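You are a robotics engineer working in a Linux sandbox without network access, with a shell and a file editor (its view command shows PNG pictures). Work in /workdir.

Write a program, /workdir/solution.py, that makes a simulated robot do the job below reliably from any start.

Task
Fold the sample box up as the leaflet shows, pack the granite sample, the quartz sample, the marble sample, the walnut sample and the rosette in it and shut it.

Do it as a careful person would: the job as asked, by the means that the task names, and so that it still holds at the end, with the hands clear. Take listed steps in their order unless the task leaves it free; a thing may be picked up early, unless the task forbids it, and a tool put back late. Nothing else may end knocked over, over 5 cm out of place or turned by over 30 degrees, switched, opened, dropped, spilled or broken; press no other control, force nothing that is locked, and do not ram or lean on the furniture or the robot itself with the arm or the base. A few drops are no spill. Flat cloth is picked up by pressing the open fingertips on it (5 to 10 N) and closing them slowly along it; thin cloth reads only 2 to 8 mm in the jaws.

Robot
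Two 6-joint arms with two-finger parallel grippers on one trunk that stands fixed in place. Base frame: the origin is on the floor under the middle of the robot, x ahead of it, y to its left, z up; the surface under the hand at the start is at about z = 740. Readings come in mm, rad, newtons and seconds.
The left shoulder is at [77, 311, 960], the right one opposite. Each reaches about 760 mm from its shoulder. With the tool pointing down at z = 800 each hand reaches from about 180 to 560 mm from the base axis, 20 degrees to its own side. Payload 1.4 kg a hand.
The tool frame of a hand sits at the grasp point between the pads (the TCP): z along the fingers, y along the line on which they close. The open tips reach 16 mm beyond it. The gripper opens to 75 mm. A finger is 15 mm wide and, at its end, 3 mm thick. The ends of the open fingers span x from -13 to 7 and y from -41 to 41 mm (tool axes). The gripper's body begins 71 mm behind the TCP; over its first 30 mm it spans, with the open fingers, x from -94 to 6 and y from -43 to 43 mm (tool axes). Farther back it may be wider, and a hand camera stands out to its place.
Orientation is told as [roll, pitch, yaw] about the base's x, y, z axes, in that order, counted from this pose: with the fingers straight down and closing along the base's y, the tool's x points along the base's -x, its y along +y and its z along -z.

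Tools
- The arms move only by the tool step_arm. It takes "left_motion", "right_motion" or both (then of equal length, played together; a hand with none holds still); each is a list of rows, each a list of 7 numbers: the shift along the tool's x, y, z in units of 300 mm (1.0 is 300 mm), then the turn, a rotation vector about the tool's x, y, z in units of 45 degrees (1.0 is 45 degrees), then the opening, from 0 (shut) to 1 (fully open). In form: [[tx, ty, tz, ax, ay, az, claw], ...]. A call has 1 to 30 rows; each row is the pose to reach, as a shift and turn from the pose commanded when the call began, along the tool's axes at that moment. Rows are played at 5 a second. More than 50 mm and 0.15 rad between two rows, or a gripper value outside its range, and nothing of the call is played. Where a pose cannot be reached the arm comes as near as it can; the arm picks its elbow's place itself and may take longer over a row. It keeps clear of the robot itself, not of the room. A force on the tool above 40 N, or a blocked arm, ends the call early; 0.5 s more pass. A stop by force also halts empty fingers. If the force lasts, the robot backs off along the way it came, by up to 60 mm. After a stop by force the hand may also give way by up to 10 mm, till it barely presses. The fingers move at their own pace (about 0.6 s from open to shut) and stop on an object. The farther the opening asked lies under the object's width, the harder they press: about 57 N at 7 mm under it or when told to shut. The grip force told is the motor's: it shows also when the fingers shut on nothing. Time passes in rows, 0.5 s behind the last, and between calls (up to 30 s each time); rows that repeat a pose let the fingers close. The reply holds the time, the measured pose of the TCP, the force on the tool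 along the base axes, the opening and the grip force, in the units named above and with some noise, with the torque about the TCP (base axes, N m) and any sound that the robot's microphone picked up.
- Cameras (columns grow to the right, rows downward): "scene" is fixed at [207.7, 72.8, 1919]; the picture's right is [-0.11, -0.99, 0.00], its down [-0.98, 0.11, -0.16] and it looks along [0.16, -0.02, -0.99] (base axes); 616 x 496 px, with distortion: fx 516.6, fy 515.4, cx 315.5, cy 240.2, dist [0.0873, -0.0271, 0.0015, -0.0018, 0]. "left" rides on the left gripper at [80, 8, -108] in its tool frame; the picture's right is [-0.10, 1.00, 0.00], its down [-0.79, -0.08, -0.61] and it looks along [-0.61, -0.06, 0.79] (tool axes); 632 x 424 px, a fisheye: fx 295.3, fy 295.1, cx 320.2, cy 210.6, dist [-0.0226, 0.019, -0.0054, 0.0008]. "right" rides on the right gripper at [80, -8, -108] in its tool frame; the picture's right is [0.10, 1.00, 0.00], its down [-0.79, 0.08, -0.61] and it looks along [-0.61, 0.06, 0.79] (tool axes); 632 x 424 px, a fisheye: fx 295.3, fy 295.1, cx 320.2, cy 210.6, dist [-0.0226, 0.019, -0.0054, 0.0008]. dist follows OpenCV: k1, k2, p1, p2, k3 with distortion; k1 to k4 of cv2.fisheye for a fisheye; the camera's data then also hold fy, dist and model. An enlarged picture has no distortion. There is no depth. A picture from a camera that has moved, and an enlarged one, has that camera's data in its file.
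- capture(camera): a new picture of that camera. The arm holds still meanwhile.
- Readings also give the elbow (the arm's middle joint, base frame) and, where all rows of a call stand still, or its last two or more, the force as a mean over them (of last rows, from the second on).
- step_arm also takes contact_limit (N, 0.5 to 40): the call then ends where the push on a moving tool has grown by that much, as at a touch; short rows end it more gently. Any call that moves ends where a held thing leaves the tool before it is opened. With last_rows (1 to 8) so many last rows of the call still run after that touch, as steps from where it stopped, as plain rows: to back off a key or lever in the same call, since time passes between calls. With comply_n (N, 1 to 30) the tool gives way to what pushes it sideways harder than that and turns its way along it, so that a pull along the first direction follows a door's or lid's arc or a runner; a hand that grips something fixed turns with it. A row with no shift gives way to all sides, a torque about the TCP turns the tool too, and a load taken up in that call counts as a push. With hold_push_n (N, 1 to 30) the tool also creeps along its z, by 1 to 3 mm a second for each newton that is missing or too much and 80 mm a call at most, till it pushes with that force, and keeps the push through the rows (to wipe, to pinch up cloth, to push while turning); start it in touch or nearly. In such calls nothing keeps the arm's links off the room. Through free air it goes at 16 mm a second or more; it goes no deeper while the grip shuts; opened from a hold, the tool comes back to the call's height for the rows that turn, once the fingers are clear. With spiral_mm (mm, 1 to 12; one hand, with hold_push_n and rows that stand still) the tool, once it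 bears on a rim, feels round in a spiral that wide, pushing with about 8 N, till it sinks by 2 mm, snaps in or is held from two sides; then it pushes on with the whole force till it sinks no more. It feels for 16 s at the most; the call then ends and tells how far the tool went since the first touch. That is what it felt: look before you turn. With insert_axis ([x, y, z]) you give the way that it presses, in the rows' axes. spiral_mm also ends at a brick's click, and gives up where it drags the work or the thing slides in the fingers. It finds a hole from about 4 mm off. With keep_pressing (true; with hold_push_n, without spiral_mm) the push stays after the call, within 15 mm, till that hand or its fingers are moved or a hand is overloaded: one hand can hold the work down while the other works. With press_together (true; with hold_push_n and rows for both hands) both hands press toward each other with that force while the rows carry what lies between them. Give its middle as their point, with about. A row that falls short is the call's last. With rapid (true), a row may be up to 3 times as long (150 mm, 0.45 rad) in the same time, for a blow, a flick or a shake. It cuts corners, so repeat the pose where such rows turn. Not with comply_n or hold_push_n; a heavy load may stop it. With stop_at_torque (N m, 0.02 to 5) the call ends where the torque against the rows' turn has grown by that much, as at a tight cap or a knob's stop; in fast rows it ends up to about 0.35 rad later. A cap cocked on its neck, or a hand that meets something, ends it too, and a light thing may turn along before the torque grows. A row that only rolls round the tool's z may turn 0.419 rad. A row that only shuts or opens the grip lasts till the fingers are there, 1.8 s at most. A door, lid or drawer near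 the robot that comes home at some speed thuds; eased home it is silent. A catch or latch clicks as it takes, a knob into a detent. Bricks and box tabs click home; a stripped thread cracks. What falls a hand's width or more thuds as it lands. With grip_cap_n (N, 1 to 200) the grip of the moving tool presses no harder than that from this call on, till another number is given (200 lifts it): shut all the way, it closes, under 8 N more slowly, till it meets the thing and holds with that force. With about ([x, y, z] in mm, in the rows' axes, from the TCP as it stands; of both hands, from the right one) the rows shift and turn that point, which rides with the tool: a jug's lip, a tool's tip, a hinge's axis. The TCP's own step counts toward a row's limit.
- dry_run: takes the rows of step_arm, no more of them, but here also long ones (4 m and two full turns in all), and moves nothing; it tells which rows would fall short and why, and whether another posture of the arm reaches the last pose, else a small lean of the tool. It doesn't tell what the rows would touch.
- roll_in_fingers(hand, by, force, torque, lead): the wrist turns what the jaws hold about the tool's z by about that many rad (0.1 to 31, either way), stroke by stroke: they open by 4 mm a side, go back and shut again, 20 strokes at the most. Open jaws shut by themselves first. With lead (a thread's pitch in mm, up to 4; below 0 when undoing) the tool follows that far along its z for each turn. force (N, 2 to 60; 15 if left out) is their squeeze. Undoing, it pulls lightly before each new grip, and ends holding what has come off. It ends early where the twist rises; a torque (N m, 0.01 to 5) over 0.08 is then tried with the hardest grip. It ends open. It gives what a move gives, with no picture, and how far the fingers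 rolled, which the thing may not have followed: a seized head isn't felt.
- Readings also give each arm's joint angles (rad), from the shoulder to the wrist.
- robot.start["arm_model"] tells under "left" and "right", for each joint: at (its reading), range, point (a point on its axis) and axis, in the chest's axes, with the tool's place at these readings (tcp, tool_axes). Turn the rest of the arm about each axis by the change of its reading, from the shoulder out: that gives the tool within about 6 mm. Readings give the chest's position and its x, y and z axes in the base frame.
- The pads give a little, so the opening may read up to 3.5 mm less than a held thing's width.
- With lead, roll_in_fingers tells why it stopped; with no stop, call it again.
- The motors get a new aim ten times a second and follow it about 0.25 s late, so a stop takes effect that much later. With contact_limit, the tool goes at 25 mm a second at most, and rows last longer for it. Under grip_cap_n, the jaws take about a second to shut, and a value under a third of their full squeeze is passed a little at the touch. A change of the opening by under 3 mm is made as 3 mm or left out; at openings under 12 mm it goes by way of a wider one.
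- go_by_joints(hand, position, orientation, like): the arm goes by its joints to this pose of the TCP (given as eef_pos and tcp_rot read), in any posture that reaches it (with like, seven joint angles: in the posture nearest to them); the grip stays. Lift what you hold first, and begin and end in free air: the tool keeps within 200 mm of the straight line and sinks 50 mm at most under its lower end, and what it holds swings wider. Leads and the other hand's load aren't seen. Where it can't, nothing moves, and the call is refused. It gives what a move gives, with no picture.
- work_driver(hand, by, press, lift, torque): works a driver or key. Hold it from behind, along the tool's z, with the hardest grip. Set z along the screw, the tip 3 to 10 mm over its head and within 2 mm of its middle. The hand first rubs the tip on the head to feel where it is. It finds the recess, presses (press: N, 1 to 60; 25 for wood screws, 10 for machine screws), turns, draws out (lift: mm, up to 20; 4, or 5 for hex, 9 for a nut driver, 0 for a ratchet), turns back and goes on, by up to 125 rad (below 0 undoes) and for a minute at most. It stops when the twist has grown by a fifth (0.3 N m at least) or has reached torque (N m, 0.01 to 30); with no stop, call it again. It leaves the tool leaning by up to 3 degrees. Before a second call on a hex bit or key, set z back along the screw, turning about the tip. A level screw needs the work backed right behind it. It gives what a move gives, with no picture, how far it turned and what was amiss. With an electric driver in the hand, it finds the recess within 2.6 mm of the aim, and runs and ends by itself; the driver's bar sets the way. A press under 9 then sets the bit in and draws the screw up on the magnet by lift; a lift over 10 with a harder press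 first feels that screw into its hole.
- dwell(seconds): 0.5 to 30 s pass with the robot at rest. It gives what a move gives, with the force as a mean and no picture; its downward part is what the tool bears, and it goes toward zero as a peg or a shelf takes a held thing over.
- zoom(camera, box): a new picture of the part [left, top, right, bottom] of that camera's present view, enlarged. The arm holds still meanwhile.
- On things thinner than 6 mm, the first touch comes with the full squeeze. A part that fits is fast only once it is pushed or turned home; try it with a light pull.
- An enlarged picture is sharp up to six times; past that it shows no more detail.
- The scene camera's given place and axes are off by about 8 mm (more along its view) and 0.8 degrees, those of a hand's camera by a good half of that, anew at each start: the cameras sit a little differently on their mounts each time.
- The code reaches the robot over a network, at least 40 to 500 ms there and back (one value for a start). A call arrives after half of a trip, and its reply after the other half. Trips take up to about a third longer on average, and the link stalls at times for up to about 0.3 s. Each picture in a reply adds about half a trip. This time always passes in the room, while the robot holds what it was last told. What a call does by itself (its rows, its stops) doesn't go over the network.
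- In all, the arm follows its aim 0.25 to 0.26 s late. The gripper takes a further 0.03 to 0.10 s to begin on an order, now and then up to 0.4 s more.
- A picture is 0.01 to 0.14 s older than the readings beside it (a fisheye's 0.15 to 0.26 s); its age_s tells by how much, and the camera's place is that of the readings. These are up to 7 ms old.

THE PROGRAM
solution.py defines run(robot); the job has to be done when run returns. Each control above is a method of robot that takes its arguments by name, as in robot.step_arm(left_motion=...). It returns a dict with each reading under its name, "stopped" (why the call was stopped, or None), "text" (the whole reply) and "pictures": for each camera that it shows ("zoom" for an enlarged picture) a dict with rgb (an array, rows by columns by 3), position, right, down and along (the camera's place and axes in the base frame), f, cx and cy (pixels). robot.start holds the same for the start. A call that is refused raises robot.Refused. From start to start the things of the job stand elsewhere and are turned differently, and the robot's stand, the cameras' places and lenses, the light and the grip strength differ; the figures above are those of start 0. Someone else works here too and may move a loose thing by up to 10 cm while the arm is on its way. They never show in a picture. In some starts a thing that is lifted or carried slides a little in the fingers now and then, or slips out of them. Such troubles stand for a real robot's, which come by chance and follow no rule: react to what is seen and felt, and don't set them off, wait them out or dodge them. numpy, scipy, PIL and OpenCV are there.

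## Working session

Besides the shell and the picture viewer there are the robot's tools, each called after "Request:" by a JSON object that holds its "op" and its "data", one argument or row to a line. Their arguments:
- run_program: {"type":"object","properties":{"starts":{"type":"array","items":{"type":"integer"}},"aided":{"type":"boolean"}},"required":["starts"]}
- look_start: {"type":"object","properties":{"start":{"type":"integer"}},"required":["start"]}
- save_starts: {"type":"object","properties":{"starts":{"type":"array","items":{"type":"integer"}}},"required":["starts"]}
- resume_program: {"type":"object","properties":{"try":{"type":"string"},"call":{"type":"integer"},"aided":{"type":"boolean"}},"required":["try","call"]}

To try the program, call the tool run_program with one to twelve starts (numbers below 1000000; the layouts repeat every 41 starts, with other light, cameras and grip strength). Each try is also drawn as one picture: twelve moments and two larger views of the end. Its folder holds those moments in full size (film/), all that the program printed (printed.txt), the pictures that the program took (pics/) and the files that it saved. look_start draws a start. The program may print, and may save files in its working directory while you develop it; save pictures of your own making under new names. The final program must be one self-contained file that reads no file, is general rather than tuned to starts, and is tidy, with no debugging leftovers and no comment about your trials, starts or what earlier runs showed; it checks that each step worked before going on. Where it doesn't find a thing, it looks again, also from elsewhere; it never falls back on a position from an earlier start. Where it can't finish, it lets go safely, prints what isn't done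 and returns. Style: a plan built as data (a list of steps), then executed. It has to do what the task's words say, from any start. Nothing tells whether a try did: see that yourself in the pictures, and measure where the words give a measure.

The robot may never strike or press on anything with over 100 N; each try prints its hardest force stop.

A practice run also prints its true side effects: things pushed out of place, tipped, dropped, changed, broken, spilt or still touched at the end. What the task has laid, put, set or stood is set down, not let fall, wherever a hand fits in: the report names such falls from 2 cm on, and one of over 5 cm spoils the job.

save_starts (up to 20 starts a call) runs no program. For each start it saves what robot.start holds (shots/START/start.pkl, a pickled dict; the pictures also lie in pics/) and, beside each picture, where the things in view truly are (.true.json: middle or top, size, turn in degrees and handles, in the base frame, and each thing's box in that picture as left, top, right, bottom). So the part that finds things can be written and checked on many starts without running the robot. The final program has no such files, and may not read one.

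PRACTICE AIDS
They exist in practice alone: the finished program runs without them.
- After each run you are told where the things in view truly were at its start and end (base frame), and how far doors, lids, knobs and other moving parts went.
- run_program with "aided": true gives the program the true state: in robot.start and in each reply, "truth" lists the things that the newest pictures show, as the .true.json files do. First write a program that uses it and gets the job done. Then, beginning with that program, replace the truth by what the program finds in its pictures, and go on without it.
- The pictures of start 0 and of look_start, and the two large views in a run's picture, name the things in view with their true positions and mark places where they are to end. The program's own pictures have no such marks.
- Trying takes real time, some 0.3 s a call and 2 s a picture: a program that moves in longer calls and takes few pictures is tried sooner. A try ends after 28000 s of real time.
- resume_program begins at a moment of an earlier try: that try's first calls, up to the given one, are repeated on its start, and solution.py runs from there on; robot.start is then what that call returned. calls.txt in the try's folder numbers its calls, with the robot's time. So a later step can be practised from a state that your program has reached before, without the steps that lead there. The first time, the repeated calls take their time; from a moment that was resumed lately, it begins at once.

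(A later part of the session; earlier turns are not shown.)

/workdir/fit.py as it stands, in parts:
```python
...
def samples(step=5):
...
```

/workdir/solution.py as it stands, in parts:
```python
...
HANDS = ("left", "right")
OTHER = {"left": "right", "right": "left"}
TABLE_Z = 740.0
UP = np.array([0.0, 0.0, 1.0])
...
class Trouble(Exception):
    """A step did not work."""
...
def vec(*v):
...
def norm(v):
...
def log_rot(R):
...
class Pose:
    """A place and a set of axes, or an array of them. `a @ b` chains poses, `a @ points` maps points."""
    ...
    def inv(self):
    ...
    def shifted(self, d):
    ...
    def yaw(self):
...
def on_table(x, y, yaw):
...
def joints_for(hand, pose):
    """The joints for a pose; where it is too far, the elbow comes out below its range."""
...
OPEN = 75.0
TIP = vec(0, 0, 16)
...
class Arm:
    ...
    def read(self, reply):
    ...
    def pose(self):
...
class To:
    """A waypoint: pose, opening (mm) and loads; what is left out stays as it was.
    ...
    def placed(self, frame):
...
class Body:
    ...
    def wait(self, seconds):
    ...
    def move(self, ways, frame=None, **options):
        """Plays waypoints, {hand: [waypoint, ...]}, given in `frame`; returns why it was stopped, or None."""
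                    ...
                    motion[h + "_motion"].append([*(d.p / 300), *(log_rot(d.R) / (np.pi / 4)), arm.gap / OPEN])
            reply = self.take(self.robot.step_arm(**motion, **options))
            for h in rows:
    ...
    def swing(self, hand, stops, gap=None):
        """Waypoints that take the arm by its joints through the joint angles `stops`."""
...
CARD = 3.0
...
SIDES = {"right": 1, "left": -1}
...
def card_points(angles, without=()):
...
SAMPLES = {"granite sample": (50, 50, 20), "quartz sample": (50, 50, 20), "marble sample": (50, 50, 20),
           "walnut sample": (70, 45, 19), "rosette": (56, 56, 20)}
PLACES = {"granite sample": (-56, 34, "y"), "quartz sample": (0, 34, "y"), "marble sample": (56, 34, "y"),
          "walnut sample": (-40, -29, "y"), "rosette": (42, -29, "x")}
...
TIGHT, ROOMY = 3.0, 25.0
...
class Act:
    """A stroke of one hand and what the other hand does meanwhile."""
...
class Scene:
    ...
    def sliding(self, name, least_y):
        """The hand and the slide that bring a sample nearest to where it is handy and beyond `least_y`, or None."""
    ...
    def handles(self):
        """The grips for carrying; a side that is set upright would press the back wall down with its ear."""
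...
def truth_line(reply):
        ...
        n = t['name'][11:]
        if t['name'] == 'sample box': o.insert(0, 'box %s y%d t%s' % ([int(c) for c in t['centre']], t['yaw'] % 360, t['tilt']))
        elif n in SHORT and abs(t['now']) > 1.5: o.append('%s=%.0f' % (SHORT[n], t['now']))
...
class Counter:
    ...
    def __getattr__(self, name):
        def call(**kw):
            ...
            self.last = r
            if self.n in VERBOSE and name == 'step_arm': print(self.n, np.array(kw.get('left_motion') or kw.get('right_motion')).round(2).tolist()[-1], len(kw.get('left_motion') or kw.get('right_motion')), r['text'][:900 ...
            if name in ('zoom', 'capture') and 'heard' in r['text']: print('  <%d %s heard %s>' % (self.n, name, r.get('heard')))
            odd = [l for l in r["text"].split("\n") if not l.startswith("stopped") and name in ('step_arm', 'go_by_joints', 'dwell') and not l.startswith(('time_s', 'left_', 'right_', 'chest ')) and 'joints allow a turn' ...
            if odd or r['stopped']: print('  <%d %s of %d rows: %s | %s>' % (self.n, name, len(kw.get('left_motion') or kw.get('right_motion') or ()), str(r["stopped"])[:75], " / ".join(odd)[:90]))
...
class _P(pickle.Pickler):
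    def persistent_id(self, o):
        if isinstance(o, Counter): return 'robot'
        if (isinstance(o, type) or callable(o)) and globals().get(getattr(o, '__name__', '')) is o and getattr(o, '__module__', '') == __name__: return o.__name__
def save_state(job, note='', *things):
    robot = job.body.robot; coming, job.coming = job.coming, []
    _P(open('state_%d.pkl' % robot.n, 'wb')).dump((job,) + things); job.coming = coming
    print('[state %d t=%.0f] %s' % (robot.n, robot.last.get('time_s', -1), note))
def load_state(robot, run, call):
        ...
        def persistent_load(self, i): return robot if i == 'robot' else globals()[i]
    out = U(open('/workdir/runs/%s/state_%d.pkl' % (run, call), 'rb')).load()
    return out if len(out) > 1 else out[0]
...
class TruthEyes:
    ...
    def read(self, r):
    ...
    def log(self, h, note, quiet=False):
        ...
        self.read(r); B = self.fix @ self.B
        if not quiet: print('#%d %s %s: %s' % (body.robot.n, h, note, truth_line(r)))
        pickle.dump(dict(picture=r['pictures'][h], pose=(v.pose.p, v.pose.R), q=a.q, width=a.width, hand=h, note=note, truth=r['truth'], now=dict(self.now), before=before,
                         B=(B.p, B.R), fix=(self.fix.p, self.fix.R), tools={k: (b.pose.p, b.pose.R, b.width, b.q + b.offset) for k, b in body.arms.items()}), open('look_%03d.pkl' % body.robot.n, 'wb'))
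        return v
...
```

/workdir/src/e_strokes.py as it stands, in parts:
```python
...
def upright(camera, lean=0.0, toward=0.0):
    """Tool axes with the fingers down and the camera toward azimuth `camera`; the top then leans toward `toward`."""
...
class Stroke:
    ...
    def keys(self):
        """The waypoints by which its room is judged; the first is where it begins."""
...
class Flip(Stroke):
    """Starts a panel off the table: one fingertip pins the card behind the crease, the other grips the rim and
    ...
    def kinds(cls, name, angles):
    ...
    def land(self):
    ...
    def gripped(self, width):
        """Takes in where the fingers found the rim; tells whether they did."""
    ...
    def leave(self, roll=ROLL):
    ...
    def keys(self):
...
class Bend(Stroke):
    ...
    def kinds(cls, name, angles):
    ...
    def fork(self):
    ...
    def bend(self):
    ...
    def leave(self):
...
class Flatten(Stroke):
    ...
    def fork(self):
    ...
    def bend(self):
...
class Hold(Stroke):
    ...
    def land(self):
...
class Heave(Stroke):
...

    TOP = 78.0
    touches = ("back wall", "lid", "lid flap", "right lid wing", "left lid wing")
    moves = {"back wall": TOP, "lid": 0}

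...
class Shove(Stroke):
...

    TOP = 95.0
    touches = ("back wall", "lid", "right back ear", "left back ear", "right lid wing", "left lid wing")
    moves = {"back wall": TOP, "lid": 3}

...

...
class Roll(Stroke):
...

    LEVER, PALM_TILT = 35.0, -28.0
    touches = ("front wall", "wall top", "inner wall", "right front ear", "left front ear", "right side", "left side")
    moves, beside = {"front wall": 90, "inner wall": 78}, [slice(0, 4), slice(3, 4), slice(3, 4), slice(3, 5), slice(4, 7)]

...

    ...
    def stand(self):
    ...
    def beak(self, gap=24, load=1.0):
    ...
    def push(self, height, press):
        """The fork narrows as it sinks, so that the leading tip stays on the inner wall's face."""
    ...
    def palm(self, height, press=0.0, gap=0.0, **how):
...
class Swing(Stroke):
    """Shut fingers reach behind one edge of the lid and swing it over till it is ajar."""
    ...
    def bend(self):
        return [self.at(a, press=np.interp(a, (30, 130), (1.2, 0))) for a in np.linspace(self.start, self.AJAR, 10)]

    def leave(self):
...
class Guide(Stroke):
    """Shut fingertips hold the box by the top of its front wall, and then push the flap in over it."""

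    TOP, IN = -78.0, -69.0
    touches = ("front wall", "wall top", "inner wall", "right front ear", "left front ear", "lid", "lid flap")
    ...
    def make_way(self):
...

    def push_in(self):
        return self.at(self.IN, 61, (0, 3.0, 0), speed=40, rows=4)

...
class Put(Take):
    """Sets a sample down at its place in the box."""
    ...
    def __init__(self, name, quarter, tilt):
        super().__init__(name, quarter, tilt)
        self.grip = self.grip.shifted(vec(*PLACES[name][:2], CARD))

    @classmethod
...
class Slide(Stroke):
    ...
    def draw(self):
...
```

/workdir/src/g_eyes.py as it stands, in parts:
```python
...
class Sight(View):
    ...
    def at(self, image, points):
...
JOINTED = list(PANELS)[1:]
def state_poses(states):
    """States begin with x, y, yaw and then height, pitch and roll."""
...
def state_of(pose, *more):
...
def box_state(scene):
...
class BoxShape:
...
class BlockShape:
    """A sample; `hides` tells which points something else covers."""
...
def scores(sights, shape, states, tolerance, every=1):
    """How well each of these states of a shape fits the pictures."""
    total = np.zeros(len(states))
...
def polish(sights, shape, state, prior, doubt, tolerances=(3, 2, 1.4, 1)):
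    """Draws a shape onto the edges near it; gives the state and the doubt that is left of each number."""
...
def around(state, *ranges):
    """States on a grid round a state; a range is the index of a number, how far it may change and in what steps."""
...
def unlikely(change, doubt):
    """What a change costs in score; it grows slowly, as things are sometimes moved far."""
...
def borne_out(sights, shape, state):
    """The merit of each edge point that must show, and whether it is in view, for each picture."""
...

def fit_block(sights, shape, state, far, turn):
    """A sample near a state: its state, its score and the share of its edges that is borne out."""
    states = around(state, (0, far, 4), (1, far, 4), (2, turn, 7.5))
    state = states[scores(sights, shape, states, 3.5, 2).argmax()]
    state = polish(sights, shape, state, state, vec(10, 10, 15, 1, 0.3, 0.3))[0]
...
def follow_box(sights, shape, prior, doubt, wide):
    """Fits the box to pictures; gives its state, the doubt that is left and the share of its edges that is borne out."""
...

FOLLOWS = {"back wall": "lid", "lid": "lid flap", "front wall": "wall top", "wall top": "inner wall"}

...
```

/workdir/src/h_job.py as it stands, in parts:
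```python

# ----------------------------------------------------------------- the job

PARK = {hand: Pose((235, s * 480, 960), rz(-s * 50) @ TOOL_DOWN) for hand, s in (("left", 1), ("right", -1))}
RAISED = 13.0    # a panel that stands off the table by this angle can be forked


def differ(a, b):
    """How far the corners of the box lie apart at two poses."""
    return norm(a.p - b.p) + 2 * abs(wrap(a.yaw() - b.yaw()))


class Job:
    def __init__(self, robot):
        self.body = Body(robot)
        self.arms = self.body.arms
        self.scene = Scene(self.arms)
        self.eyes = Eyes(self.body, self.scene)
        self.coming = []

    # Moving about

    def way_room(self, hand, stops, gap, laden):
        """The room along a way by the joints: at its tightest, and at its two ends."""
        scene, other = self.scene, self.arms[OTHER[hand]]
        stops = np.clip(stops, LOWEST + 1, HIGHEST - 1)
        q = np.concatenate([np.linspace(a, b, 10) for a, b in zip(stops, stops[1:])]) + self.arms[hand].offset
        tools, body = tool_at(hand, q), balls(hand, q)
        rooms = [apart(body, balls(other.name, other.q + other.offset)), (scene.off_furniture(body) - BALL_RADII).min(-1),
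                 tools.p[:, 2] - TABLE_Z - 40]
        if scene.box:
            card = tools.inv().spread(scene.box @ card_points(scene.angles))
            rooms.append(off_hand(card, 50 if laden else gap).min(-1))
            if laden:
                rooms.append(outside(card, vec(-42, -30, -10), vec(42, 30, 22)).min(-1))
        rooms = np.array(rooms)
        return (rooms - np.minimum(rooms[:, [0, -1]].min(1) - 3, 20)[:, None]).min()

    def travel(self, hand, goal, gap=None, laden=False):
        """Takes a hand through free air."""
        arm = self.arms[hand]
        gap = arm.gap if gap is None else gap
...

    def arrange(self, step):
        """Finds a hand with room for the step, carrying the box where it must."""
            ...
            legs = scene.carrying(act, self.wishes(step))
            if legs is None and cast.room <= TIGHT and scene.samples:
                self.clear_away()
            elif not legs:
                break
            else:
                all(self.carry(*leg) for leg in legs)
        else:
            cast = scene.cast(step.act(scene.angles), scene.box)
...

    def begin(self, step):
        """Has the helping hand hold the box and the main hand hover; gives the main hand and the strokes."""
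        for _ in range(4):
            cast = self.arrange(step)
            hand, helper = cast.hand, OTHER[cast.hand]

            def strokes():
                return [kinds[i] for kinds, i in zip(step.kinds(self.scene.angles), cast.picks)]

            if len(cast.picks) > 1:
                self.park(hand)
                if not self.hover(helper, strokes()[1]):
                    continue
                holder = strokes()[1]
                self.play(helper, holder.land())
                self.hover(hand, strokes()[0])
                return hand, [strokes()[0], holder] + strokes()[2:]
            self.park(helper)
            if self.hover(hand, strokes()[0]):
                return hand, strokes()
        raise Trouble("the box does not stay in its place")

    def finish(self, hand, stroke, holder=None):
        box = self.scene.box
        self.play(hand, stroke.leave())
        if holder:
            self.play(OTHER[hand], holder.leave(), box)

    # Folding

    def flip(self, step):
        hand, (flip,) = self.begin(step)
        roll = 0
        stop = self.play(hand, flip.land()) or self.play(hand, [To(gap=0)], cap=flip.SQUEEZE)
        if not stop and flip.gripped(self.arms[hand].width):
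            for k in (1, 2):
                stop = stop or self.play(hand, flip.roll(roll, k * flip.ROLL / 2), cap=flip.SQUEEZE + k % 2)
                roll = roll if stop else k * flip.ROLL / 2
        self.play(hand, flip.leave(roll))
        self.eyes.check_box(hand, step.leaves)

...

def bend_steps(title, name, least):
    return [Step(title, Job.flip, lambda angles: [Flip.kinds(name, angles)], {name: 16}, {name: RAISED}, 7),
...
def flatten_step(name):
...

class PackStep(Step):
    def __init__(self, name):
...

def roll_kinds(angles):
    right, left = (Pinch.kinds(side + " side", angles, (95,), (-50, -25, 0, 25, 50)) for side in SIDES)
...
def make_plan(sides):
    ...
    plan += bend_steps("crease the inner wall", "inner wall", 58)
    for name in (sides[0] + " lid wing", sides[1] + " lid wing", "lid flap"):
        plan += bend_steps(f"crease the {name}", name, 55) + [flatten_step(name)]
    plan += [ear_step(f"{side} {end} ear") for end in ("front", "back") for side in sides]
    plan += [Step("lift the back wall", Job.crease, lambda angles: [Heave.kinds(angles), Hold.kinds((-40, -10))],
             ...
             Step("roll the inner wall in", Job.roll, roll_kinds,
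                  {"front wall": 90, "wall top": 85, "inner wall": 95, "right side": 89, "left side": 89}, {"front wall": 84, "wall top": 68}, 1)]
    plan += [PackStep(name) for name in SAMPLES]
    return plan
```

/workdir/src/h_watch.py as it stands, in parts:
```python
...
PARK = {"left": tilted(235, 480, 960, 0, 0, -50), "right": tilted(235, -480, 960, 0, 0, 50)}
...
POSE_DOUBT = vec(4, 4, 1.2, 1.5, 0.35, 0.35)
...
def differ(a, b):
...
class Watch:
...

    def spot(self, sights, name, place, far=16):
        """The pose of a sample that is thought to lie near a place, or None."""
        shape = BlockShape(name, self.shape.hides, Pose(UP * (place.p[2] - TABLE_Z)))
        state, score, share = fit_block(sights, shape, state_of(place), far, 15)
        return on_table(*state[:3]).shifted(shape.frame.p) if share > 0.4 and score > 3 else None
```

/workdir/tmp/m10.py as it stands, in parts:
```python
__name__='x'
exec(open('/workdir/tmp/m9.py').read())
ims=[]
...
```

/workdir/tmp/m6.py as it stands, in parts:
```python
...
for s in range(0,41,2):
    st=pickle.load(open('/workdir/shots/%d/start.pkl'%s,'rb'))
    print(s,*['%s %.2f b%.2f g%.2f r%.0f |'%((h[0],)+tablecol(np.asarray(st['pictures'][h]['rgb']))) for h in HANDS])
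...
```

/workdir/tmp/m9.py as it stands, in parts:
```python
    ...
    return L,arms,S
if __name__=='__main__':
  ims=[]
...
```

```bash
cd /workdir && python3 - <<'EOF'
s=open('src/h_job.py').read()
def cut(a,b): return s[s.index(a):s.index(b)]
arrange=cut('    def arrange(self','    def begin(self')
begin=cut('    def begin(self','    def finish(self')
out='''

# ----------------------------------------------------------------- the job

RAISED = 13.0    # a panel that stands off the table by this angle can be forked


class Job(Watch):
    coming = ()

    def hover(self, hand, stroke, alone=True):
        """Takes a hand to where a stroke begins and looks; tells whether the box is about where it was thought to be."""
        box, first = self.scene.box, stroke.keys()[0]
        there = self.travel(hand, box @ first.pose, first.gap)
        if there and self.glance(self.look(hand)):
            return True
        self.inspect(hand, alone=alone)
        return differ(box, self.scene.box) < 20 and self.travel(hand, self.scene.box @ first.pose, first.gap)

    def play(self, hand, way, box=None, cap=200):
        return self.body.move({hand: way}, box or self.scene.box, grip_cap_n=cap)

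    def tip(self, hand, box, finger=0):
        """Where a fingertip, or the middle between the two, is in the frame of the box."""
        arm = self.arms[hand]
        return box.inv() @ (arm.pose @ (TIP + vec(0, finger * arm.width / 2, 0)))

    # Making room

    def carry(self, hand, pick, boxes):
        self.park(OTHER[hand])
        if not self.hover(hand, self.scene.handles()[pick]):
            return False
        handle, end = self.scene.handles()[pick], boxes[-1]
        way = [to.placed(self.scene.box) for to in handle.land()] + [handle.at(out=2).placed(box) for box in boxes[1:]]
        stop = self.play(hand, way + [handle.at(rows=3).placed(end)], Pose())
        held = self.arms[hand].pose @ handle.at().pose.inv()
        self.scene.box = on_table(*held.p[:2], held.yaw())
        self.play(hand, handle.leave())
        self.inspect(hand)
        return not stop and differ(end, self.scene.box) < 30

    def clear_away(self):
        """Draws one of the samples that lie nearest to the box away from it."""
        scene = self.scene
        nearest = sorted(scene.samples, key=lambda name: norm(scene.box @ card_points(scene.angles) - scene.samples[name].p).min())
        return any(self.slide(name, scene.samples[name].p[1] + 120) for name in nearest)

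'''+arrange.replace('''            if legs is None and cast.room <= TIGHT and scene.samples:
                self.clear_away()
            elif not legs:
                break
            else:
                all(self.carry(*leg) for leg in legs)
''','''            if legs:
                all(self.carry(*leg) for leg in legs)
            elif cast.room > TIGHT or not self.clear_away():
                break
''')+'''    def begin(self, step):
        """Has the helping hand hold the box and the main hand hover; gives the main hand and the strokes."""
        for _ in range(4):
            cast = self.arrange(step)
            hand, helper = cast.hand, OTHER[cast.hand]
            strokes = [kinds[i] for kinds, i in zip(step.kinds(self.scene.angles), cast.picks)]
            if len(strokes) == 1:
                self.park(helper)
                if self.hover(hand, strokes[0]):
                    return hand, strokes
                continue
            self.park(hand)
            if self.hover(helper, strokes[1]):
                box = self.scene.box
                self.play(helper, strokes[1].land())
                if self.hover(hand, strokes[0], False):
                    return hand, strokes
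                self.play(helper, strokes[1].leave(), box)
        raise Trouble("the box does not stay in its place")

    def finish(self, step, hand, stroke, holder=None):
        self.play(hand, stroke.leave())
        if holder:
            self.play(OTHER[hand], holder.leave())
        self.inspect(hand, step.leaves)

    # Folding

    def flip(self, step):
        """Pinches a flat panel by its edge and rolls it off the table."""
        hand, (flip,) = self.begin(step)
        roll = 0
        stop = self.play(hand, flip.land()) or self.play(hand, [To(gap=0)], cap=flip.SQUEEZE)
        if not stop and flip.gripped(self.arms[hand].width):
            for k in (1, 2):
                stop = stop or self.play(hand, flip.roll(roll, k * flip.ROLL / 2), cap=flip.SQUEEZE + k % 2)
                roll = roll if stop else k * flip.ROLL / 2
        self.play(hand, flip.leave(roll))
        self.inspect(hand, step.leaves)

    def crease(self, step):
        """Forks a panel, bends it over, holds it there till the crease has set and lets it spring back."""
        hand, strokes = self.begin(step)
        if not self.play(hand, strokes[0].fork() + strokes[0].bend()):
            self.body.wait(4)
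        self.finish(step, hand, *strokes)

    def back_up(self, hand, roll, gap, load):
        """Plays a waypoint of the beak and moves its aim till the backing fingertip holds the wall upright."""
        for _ in range(4):
            if self.play(hand, [roll.beak(gap, load)]):
                return False
            miss = -84 - self.tip(hand, self.scene.box, roll.side)[1]
            if abs(miss) < 2.5:
                return True
            roll.lead += 0.8 * miss
        return False

    def stand_wall(self, hand, roll):
        """Stands the front wall up and takes it and the inner wall between the fingers."""
        return (not self.play(hand, roll.land() + roll.stand()) and self.back_up(hand, roll, 70, 0)
                and not any(self.play(hand, [roll.beak(24, load)]) for load in (0, 0.3, 0.55)) and self.back_up(hand, roll, 24, 0.8)
                and abs(self.tip(hand, self.scene.box, roll.side)[2] - 38) < 11)

    def reach(self, hand, stroke):
        first = stroke.keys()[0]
        self.travel(hand, self.scene.box @ first.pose, first.gap)

    def roll(self, step):
        """One hand holds the front wall upright while the other tucks the ears behind it; then the inner wall goes over them."""
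        hand, (roll, holder, *pinches, second, prop) = self.begin(step)
        first, helper = next(pinch for pinch in pinches if pinch.name != second.name), OTHER[hand]
        if not self.stand_wall(hand, roll):
            self.play(hand, [roll.beak(OPEN, 0)] + (roll.land() + roll.stand())[::-1])
            self.play(helper, holder.leave())
            self.inspect(hand, {name: self.scene.angles[name] for name in ("front wall", "wall top", "inner wall")})
            return
        self.play(helper, holder.leave())
        self.scene.angles.update(roll.moves)
        self.reach(helper, first)
        self.play(helper, first.land())
        self.play(helper, first.leave())
        self.reach(helper, second)
        self.play(helper, second.land(10))
        roll.lead = 0
        self.play(hand, roll.roll())
        self.play(helper, second.leave())
        self.reach(helper, prop)
        self.play(helper, prop.fork() + prop.bend())
        self.latch(hand, roll)
        self.play(helper, prop.leave())
        self.finish(step, hand, roll)

    def latch(self, hand, roll):
        """Pushes the inner wall down and presses on its top till both tabs have clicked."""
        height, self.body.heard = 60, ""
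        for press in (16, 24, 24, 30, 30, 30, 30, 30):
            self.play(hand, [roll.push(height - 5, press), To(rows=2)])
            self.body.wait(1)
            height = self.tip(hand, self.scene.box, -roll.side)[2]
            if height < 35:
                break
        self.play(hand, [roll.palm(0, 22, rows=6)])
        for _ in range(16):
            self.play(hand, [To(rows=1)])
            self.play(hand, [roll.palm(0, 30)], cap=7)
            self.body.wait(3.5)
            if self.body.heard.count("click") > 1:
                break

    # Packing

    def reach_for(self, hand, name, stroke):
        """Takes a hand to where a stroke on a sample begins and looks; tells whether the sample is still about there."""
        place, first = self.scene.samples[name], stroke.keys()[0]
        self.park(OTHER[hand])
        there = self.travel(hand, place @ first.pose, first.gap)
        seen = self.spot([self.look(hand)], name, place)
        if seen:
            self.scene.samples[name] = seen
        else:
            self.search(name)
        return bool(there and seen)

    def search(self, name):
        """Looks for a sample on the table and then in the box."""
        scene = self.scene
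        self.hunt()
        if name not in scene.samples:
            place = self.spot(self.inspect("left"), name, scene.box.shifted(CARD * UP), 72, 90)
            if place:
                scene.samples[name] = place

    def slide(self, name, least_y=-999):
        way = self.scene.sliding(name, least_y)
        if way is None:
            return False
        hand, slide = way
        if self.reach_for(hand, name, slide):
            place = self.scene.samples[name]
            self.play(hand, slide.draw(), place)
            self.play(hand, slide.leave(), place)
            place = place @ Pose(slide.way * slide.length)
            self.scene.samples[name] = self.spot([self.look(hand)], name, place, 32, 45)
            if self.scene.samples[name] is None:
                self.hunt()
        return True

    def pack(self, step):
        name, scene, arm = step.sample, self.scene, self.arms["left"]
        if name not in scene.samples:
            return self.search(name)
        self.arrange(step)
        grips = scene.grips(name) if name in scene.samples else None
        if grips is None:
            return self.free_up(name)
        take, put = grips
        if not self.reach_for("left", name, take):
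            return
        place = scene.samples.pop(name)

        def holds():
            return abs(arm.width - take.width + 1) < 5

        self.play("left", [take.at(22, OPEN), take.at(0, OPEN, speed=80), take.at(0, take.width + 6, rows=2)], place)
        self.play("left", [To(gap=0), take.at(0), take.at(68, speed=100)], place, take.FORCE)
        if not holds():
            self.play("left", [take.at(1, arm.gap if arm.width > 30 else OPEN, speed=80), take.at(1, OPEN, rows=3), take.at(68, OPEN)], place, take.FORCE)
            return
        for _ in range(3):
            if holds():
                self.travel("left", scene.box @ put.keys()[0].pose, laden=True)
                sight = self.look("left")
                if self.glance(sight):
                    break
                self.inspect("right", alone=False)
        if not holds():
            return
        self.grip_as_seen(sight, name, put)
        self.play("left", [put.at(65), put.at(8, speed=100), put.at(-2, speed=40), To(rows=2)], cap=take.FORCE)
        held = holds()
        self.play("left", [put.at(0, put.width + 7, rows=3), put.at(25, put.width + 7, speed=80), put.at(75, put.width)])
        sight = self.look("left")
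        self.glance(sight)
        seen = self.spot([sight], name, scene.box @ put.place)
        if seen and norm((scene.box @ put.place).p - seen.p) > 9:
            scene.samples[name] = seen
        elif seen or held:
            scene.packed[name] = scene.box.inv() @ seen if seen else put.place

    def grip_as_seen(self, sight, name, put):
        """Makes up for how a sample has slid or tipped in the fingers."""
        meant = sight.arm.pose @ put.grip.inv() @ put.place
        shape = BlockShape(name, None, meant @ Pose(-TABLE_Z * UP))
        along, tip = (0, 4) if PLACES[name][2] == "y" else (1, 5)
        states, doubt = around(np.zeros(6), (along, 15, 3), (3, 9, 3), (tip, 24, 6)), np.full(6, 0.8)
        doubt[[along, 3, tip]] = 4, 2, 4
        state = states[(scores([sight], shape, states, 2) - unlikely(states, doubt).sum(1)).argmax()]
        state = polish([sight], shape, state, state, doubt)[0]
        merit, shown = borne_out([sight], shape, state)
        if merit.sum() > 0.4 * (3 + shown.sum()):
            put.grip = put.place @ (shape.frame @ state_poses(state)).inv() @ sight.arm.pose

    def free_up(self, name):
        """Draws a sample that can't be gripped to a handier place; one that lies in the box may stay as it is."""
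        scene = self.scene
        if name not in scene.samples:
            return
        inside = scene.box.inv() @ scene.samples[name]
        if (np.abs(inside.p[:2]) < (96, 80)).all():
            scene.packed[name] = inside
            del scene.samples[name]
        elif not self.slide(name):
            self.clear_away()

    # Shutting

    def shut(self, step):
        """One hand swings the lid over; the other holds the box and then pushes the flap in behind the front wall."""
        hand, (swing, guide) = self.begin(step)
        helper, box = OTHER[hand], self.scene.box
        stop = self.play(hand, swing.fork() + swing.bend())
        self.play(helper, guide.make_way())
        for deeper in () if stop else (0, 3, 6):
            self.play(hand, swing.lower())
            for _ in range(4):
                self.body.move({helper: [guide.push_in(deeper), To(rows=2)], hand: [swing.hold()]}, box)
                miss = vec(guide.along, guide.IN + deeper, guide.HIGH) - self.tip(helper, box)
                if abs(miss[1]) < 2:
                    break
                guide.lead += 0.9 * miss * (0, 1, 1)
            self.play(hand, swing.tuck())
            tucked, guide.lead = swing.opening(self.tip(hand, box)) < 12, np.zeros(3)
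            self.play(helper, guide.make_way()[1:])
            if tucked:
                self.play(helper, guide.leave()[1:])
                self.play(hand, swing.press())
                break
        else:
            self.play(helper, guide.leave()[1:])
        self.finish(step, hand, swing)
'''
open('src/i_job.py','w').write(out)
plan='''

# ---------------------------------------------------------------- the plan

class Step:
    """One step of the plan: what does it, its strokes (the main one first), the angles that it is to leave and the least ones."""

    def __init__(self, title, do, kinds, leaves, least, tries=4):
        self.title, self.do, self.kinds, self.leaves, self.least, self.tries = title, do, kinds, leaves, least, tries

    def act(self, angles):
        return Act(angles, *self.kinds(angles))

    def done(self, scene, margin=0):
        return all(scene.angles[name] >= angle - margin for name, angle in self.least.items())


class PackStep(Step):
    def __init__(self, name):
        super().__init__(f"pack the {name}", Job.pack, lambda angles: [Put.kinds(name)], {}, {}, 12)
        self.sample = name

    def done(self, scene, margin=0):
        return self.sample in scene.packed


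class ShutStep(Step):
    def __init__(self):
        super().__init__("shut the lid", Job.shut, lambda angles: [Swing.kinds(angles), Guide.kinds()],
                         {"back wall": 90, "lid": 91, "lid flap": 88}, {}, 5)

    def done(self, scene, margin=0):
        return scene.angles["back wall"] + scene.angles["lid"] > 176 and scene.angles["lid flap"] > 80


'''+cut('def bend_steps','class PackStep')+cut('def roll_kinds','    plan += [PackStep(name)').replace('''    for name in (sides[0] + " lid wing", sides[1] + " lid wing", "lid flap"):
        plan += bend_steps(f"crease the {name}", name, 55) + [flatten_step(name)]
''','''    for name in (side + " lid wing" for side in sides):
        plan += bend_steps(f"crease the {name}", name, 55) + [flatten_step(name)]
    plan += bend_steps("crease the lid flap", "lid flap", 60)
''').replace('''                  {"front wall": 90, "wall top": 85, "inner wall": 95, "right side": 89, "left side": 89}, {"front wall": 84, "wall top": 68}, 1)]''',
'''                  {"front wall": 90, "wall top": 85, "inner wall": 95, "right side": 89, "left side": 89, "back wall": 40,
                   "right front ear": 90, "left front ear": 90}, {"front wall": 84, "wall top": 68, "right side": 82, "left side": 82}, 3)]''')+'''    return plan + [PackStep(name) for name in SAMPLES] + [ShutStep()]
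'''
open('src/j_plan.py','w').write(plan)
import os; os.rename('src/h_job.py','old/h_job_aided.py')
s=open('src/e_strokes.py').read()
def rep(a,b):
    global s
    assert s.count(a)==1,(s.count(a),a)
    s=s.replace(a,b)
rep('''        return [self.at(a, press=np.interp(a, (30, 130), (1.2, 0))) for a in np.linspace(self.start, self.AJAR, 10)]
''','''        return [self.at(a, press=2) for a in np.linspace(self.start, 45, 5)] + [To(rows=2)]

    def lower(self):
        return [self.at(35, press=2), self.at(24, press=2, speed=30), To(rows=2)]

    def hold(self):
        return self.at(22, press=4, counter=2, rows=6)

    def tuck(self):
        return [self.at(8, press=9, counter=1, speed=30), To(rows=2)]

    def press(self):
        return [to for press in (9, 16) for to in (self.at(0, press=press, speed=30), To(rows=4))] + [self.at(0)]

    def opening(self, tip):
        """The lid's slope, as the height of the fingertips on it tells."""
        slopes = np.arange(-10, 50, 5.0)
        return np.interp(tip[2], [(self.at(a).pose @ TIP)[2] for a in slopes], slopes)
''')
rep("TOP, IN = -78.0, -69.0","TOP, IN, HIGH = -78.0, -69.0, 61.0")
rep('''    def push_in(self):
        return self.at(self.IN, 61,''','''    def push_in(self, deeper=0):
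        return self.at(self.IN + deeper, self.HIGH,''')
rep('''        self.grip = self.grip.shifted(vec(*PLACES[name][:2], CARD))
''','''        self.place = Pose((*PLACES[name][:2], CARD))
        self.grip = self.place @ self.grip
''')
open('src/e_strokes.py','w').write(s)
s=open('src/h_watch.py').read()
rep('''    def spot(self, sights, name, place, far=16):''','''    def spot(self, sights, name, place, far=16, turn=15):''')
rep('''fit_block(sights, shape, state_of(place), far, 15)''','''fit_block(sights, shape, state_of(place), far, turn, others)''')
rep('''        shape = BlockShape(name, self.shape.hides, Pose(UP''','''        others = [(self.scene.box @ packed).p[:2] for packed in self.scene.packed.values()]
        shape = BlockShape(name, self.shape.hides, Pose(UP''')
open('src/h_watch.py','w').write(s)
s=open('src/g_eyes.py').read()
rep('''def fit_block(sights, shape, state, far, turn):
    """A sample near a state: its state, its score and the share of its edges that is borne out."""
    states = around(state, (0, far, 4), (1, far, 4), (2, turn, 7.5))
''','''def fit_block(sights, shape, state, far, turn, others=()):
    """A sample near a state and off the places of others: its state, its score and the share of its edges that is borne out."""
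    states = around(state, (0, far, 4), (1, far, 4), (2, turn, 7.5))
    nearest = np.min([norm(states[:, :2] - other) for other in others] + [np.full(len(states), 99)], 0)
    states = states[nearest >= min(40, nearest.max())]
''')
open('src/g_eyes.py','w').write(s)
EOF
mv src/dev.py old/dev_aided.py
cat > src/dev.py <<'EOF'


# ---- development helpers
import pickle, os, time, traceback
np.set_printoptions(precision=1, suppress=True, linewidth=200)
SHORT = {'right side': 'RS', 'left side': 'LS', 'right front ear': 'RFE', 'left front ear': 'LFE', 'right back ear': 'RBE', 'left back ear': 'LBE',
         'front wall': 'FW', 'wall top': 'WT', 'inner wall': 'IW', 'back wall': 'BW', 'lid': 'LID', 'lid flap': 'FLAP', 'right lid wing': 'RW', 'left lid wing': 'LW'}
def log(*a):
    with open('log.txt', 'a') as f: print(*a, file=f)
def truth_line(reply):
    return ' '.join('%s=%.0f' % (SHORT[t['name'][11:]], t['now']) for t in reply.get('truth', []) if t['name'][11:] in SHORT and abs(t['now']) > 1.5)
class Counter:
    def __init__(self, robot, n=0):
        self._r, self.n, self.start, self.Refused, self.last = robot, n, robot.start, robot.Refused, robot.start
    def __getattr__(self, name):
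        def call(**kw):
            try:
                r = getattr(self._r, name)(**kw)
            finally:
                self.n += 1
            self.last = r
            odd = [l for l in r["text"].split("\n") if not l.startswith("stopped") and name in ('step_arm', 'go_by_joints', 'dwell') and not l.startswith(('time_s', 'left_', 'right_', 'chest ')) and 'joints allow a turn' not in l and 'stops so far' not in l]
            if odd or r['stopped']: log('    <%d %s %s %d rows: %s | %s>' % (self.n, name, [k[0] for k in kw if 'motion' in k], len(kw.get('left_motion') or kw.get('right_motion') or ()), str(r["stopped"])[:60], " / ".join(odd)[:70]))
            return r
        return call
class _P(pickle.Pickler):
    def persistent_id(self, o):
        if isinstance(o, Counter): return 'robot'
        if isinstance(o, BoxShape): return 'shape'
        if (isinstance(o, type) or callable(o)) and globals().get(getattr(o, '__name__', '')) is o and getattr(o, '__module__', '') == __name__: return o.__name__
def save_state(job, note='', *things):
    robot = job.body.robot; coming, job.coming = job.coming, []
    for v in job.lenses.values(): v.rgb = np.zeros(v.rgb.shape[:2] + (0,))
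    _P(open('state_%d.pkl' % robot.n, 'wb')).dump((job,) + things); job.coming = coming
    log('[%d t=%.0f cpu=%.0f] %s' % (robot.n, robot.last.get('time_s', -1), time.process_time(), note))
def load_state(robot, run, call):
    robot = Counter(robot, call)
    class U(pickle.Unpickler):
        def persistent_load(self, i): return robot if i == 'robot' else None if i == 'shape' else globals()[i]
    out = U(open('/workdir/runs/%s/state_%d.pkl' % (run, call), 'rb')).load(); out[0].shape = BoxShape(out[0].scene)
    return out if len(out) > 1 else out[0]
def true_box(truth):
    T = {t['name']: t for t in truth}
    if 'sample box' not in T: return None
    return on_table(*T['sample box']['centre'][:2], T['sample box']['yaw'])
class DevJob(Job):
    fix, detail = None, False
    def look(self, hand):
        s = super().look(hand); r = self.body.robot.last; self.truth = r.get('truth', []); self.shot = self.body.robot.n; sc = self.scene
        pickle.dump(dict(picture={k: v for k, v in r['pictures'][hand].items() if k != 'rgb'}, hand=hand, truth=self.truth, arms=self.arms, scene={k: v for k, v in vars(sc).items() if k != 'arms'}, doubt=self.doubt,
                         fix=self.fix) and dict(picture={k: v for k, v in r['pictures'][hand].items() if k != 'rgb'}, hand=hand, truth=self.truth), open('tmp.pkl', 'wb'))
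        _P(open('look_%03d.pkl' % self.shot, 'wb')).dump(dict(picture={k: v for k, v in r['pictures'][hand].items() if k != 'rgb'}, hand=hand, truth=self.truth, scene=sc, doubt=self.doubt, fix=self.fix))
        return s
    def off(self):
        B = true_box(self.truth)
        if B is None or self.fix is None: return ''
        d = (self.fix @ B).inv() @ self.scene.box
        return 'err %.0f,%.0f/%.1f' % (*d.p[:2], d.yaw())
    def survey(self):
        super().survey(); B = true_box(self.body.robot.start.get('truth') or self.truth); sc = self.scene
        self.fix = B and sc.box @ B.inv()
        log('survey box', sc.box.p, '%.0f' % sc.box.yaw(), 'fix', B and sc.box.p - B.p, 'leaflet', sc.leaflet.p, '%.0f' % sc.leaflet.yaw(), 'table', *sc.corners, [a.offset for a in self.arms.values()])
    def hunt(self, sights=()):
        super().hunt(sights); log('  #%d hunt' % self.shot, *['%s %s' % (n[:3], state_of(p)[:3].round()) for n, p in self.scene.samples.items()])
    def inspect(self, hand, expected=(), alone=True):
        try:
            out = super().inspect(hand, expected, alone)
        except Trouble:
            log('  #%d LOST' % self.shot, truth_line(self.body.robot.last)); raise
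        T = {t['name'][11:]: t['now'] for t in self.truth if 'now' in t}; A = self.scene.angles
        log('  #%d inspect x%d box %s %s' % (self.shot, len(out), state_of(self.scene.box)[:3].round(), self.off()),
            *['%s=%.0f%s' % (SHORT[n], A[n], '(%.0f%s)' % (T[n], '!' * (abs(T[n] - A[n]) > 5)) if n in T else '') for n in JOINTED if n in expected or abs(T.get(n, A[n]) - A[n]) > 5 or (not T and abs(A[n]) > 1)])
        return out
    def glance(self, sight):
        box = self.scene.box; ok = super().glance(sight); d = box.inv() @ self.scene.box
        log('  #%d glance %s %s moved %.0f,%.0f/%.1f %s' % (self.shot, sight.arm.name[0], 'ok' if ok else 'FAILED', *d.p[:2], d.yaw(), self.off()))
        return ok
    def spot(self, sights, name, place, *a):
        out = super().spot(sights, name, place, *a); T = {t['name']: t for t in self.truth}
        log('  #%d spot %s' % (self.shot, name[:3]), out and (out.p - place.p)[:2], out and name in T and self.fix and 'err %s' % (out.p - self.fix @ vec(*T[name]['centre']))[:2], T.get(name, {}).get('centre'))
        return out
    def grip_as_seen(self, sight, name, put):
        before = put.grip; super().grip_as_seen(sight, name, put); log('  held', name[:3], 'w %.1f' % sight.arm.width, put.grip.p - before.p, np.degrees(log_rot(put.grip.R @ before.R.T)))
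    def carry(self, hand, pick, boxes):
        log('  carry', hand[0], pick, state_of(boxes[0])[:3].round(), '->', state_of(boxes[-1])[:3].round()); return super().carry(hand, pick, boxes)
    def slide(self, name, *a):
        out = super().slide(name, *a); log('  slide', name, a, out); return out
    def begin(self, step):
        hand, strokes = super().begin(step)
        log('  begin', hand[0], *['%s(%s)' % (type(s).__name__, ','.join('%s=%.0f' % (k[:4], v) for k, v in vars(s).items() if isinstance(v, (int, float)) and k not in ('cost', 'lead'))) for s in strokes[:2]])
        return hand, strokes
    def play(self, hand, way, box=None, cap=200):
        stop = super().play(hand, way, box, cap); a, F = self.arms[hand], self.scene.box
        with open('moves.txt', 'a') as f:
            print(self.body.robot.n, hand[0], 'tip', F.inv() @ (a.pose @ TIP), 'goal', F.inv() @ (a.goal @ TIP), 'F', F.R.T @ a.force, 'w %.1f/%.0f g %.0f' % (a.width, a.gap, a.grip), stop or '', file=f)
        if self.detail: self.note(hand)
        return stop
    def note(self, hand, text='', w=230):
        r = self.body.robot.zoom(camera=hand, box=[320 - w, 424 - w * 1.34 - 60, 320 + w, 424 - 60]); log('    #%d %s %s: %s' % (self.body.robot.n, hand[0], text, truth_line(r)))
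def dev_start(robot):
    job = DevJob(Counter(robot)); job.survey(); sc = job.scene
    job.sides = sorted(SIDES, key=lambda d: -sc.cast(Act(sc.angles, Flip.kinds(d + ' side', sc.angles)), sc.box).score)
    return job
def dev_run(job, first=0, last=None):
    plan = make_plan(job.sides)
    try:
        for i, step in list(enumerate(plan))[first:last]:
            job.coming = plan[i + 1:]
            for k in range(step.tries):
                if step.done(job.scene): break
                save_state(job, 'step %d %s%s' % (i, step.title, ' (try %d)' % (k + 1) if k else ''))
                step.do(job, step)
            if not step.done(job.scene, 6): raise Trouble('failed')
        job.park(); save_state(job, 'end'); print('finished')
    except Exception as e:
        save_state(job, 'ABORT step %d %s: %r' % (i, step.title, e)); log(traceback.format_exc()[-900:] if not isinstance(e, Trouble) else ''); print('abort', i, step.title, repr(e)[:80])
EOF
python3 - <<'EOF'
s=open('/workdir/src/dev.py').read()
a=s.index("        pickle.dump(dict(picture={k"); b=s.index("        _P(open('look_")
open('/workdir/src/dev.py','w').write(s[:a]+s[b:])
EOF
cat > exp/e56.py <<'EOF'
def run(robot):
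    dev_run(dev_start(robot), 0, 6)
EOF
./mk.sh exp/e56.py; python3 -m pyflakes solution.py 2>/dev/null | head; cat > tmp/m11.py <<'EOF'
# offline smoke test of the Watch on logged pictures
__name__='x'
exec(open('/workdir/tmp/m9.py').read())
import resource
for s in (49,61):
    L,arms,S=replay(s); st=pickle.load(open('/workdir/shots/%d/start.pkl'%(s%41),'rb'))
    class R: start=st
    w=Job(R); w.arms.update(arms); [setattr(a,'q_goal',a.q) for a in arms.values()]; it=iter([S[:4],S[4:9],S[9:]]+[[]]*9); w.tour=lambda views,gap=0: (print(len(views)),next(it))[1]; w.park=lambda *a:None
    t=time.time(); w.survey(); print('survey %.1f'%(time.time()-t),w.scene.leaflet.p,w.scene.corners,{n[:3]:state_of(p)[:3].round().tolist() for n,p in w.scene.samples.items()})
    t=time.time(); d=np.r_[POSE_DOUBT*2,np.full(14,1.)]; d[6+JOINTED.index('right side')]=25; w.scene.angles['right side']=16
    for h in HANDS:
        arms[OTHER[h]].q=joints_for(OTHER[h],PARK[OTHER[h]]); c,_,P=w.vantage(h,d,[]); print(h,'%.1f'%c,P.p,P.R[:,2],'%.1f'%(time.time()-t))
    t=time.time(); pr=box_state(w.scene); pr[:3]+=(60,-70,20); x,left,share=follow_box(S[1:2],w.shape,pr,d,True); print(x-box_state(w.scene),left,share,'%.1f'%(time.time()-t))
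print(resource.getrusage(0).ru_maxrss/1e3)
EOF
python3 tmp/m11.py
```

```text
4
8
8
0
survey 14.6 [ 758. -192.  740.] (array([ 295., -765.]), array([980., 425.])) {'mar': [513.0, 253.0, -45.0], 'qua': [574.0, 338.0, 2.0], 'wal': [541.0, 155.0, 43.0], 'ros': [653.0, 215.0, -42.0], 'gra': [672.0, 78.0, 15.0]}
left 1.3 [479.  -67.  868.6] [-0.2 -0.6 -0.7] 0.2
right 1.6 [ 313.8 -339.4  900.7] [ 0.3  0.6 -0.8] 0.4
[ -0.1   3.2   0.2  -0.2  -0.3   0.4   0.1   0.1   0.1  -0.    0.   -0.  -15.9   0.1   0.3   0.   -0.    0.    0.   -0. ] [0.5 0.4 0.1 1.  0.4 0.3 0.8 0.9 1.  0.7 0.8 1.  1.7 0.9 0.9 0.9 1.  1.  1.  1. ] 0.9438724142950286 0.8
4
8
8
0
survey 13.6 [ 562. -132.  740.] (array([ 145., -725.]), array([840., 470.])) {'ros': [236.0, 290.0, 29.0], 'qua': [294.0, 167.0, -8.0], 'gra': [472.0, 130.0, -13.0], 'mar': [354.0, 248.0, -28.0], 'wal': [202.0, 170.0, -35.0]}
left 1.4 [332.4  -9.8 836.6] [-0.6 -0.5 -0.7] 0.2
right 2.0 [ 286.2 -307.6  839.6] [-0.4  0.5 -0.8] 0.3
[ 0.9  0.4  0.   0.7  0.  -0.1  0.1  0.1  0.  -0.   0.1  0.   0.   0.   0.   0.  -0.1  0.2  0.1 -0. ] [ 0.8  0.6  0.2  1.5  0.5  0.4  0.8  1.   1.   0.7  0.8  1.  25.   1.   1.   1.   0.9  0.9  0.9  1. ] 0.9429911308818393 0.7
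445.116
```

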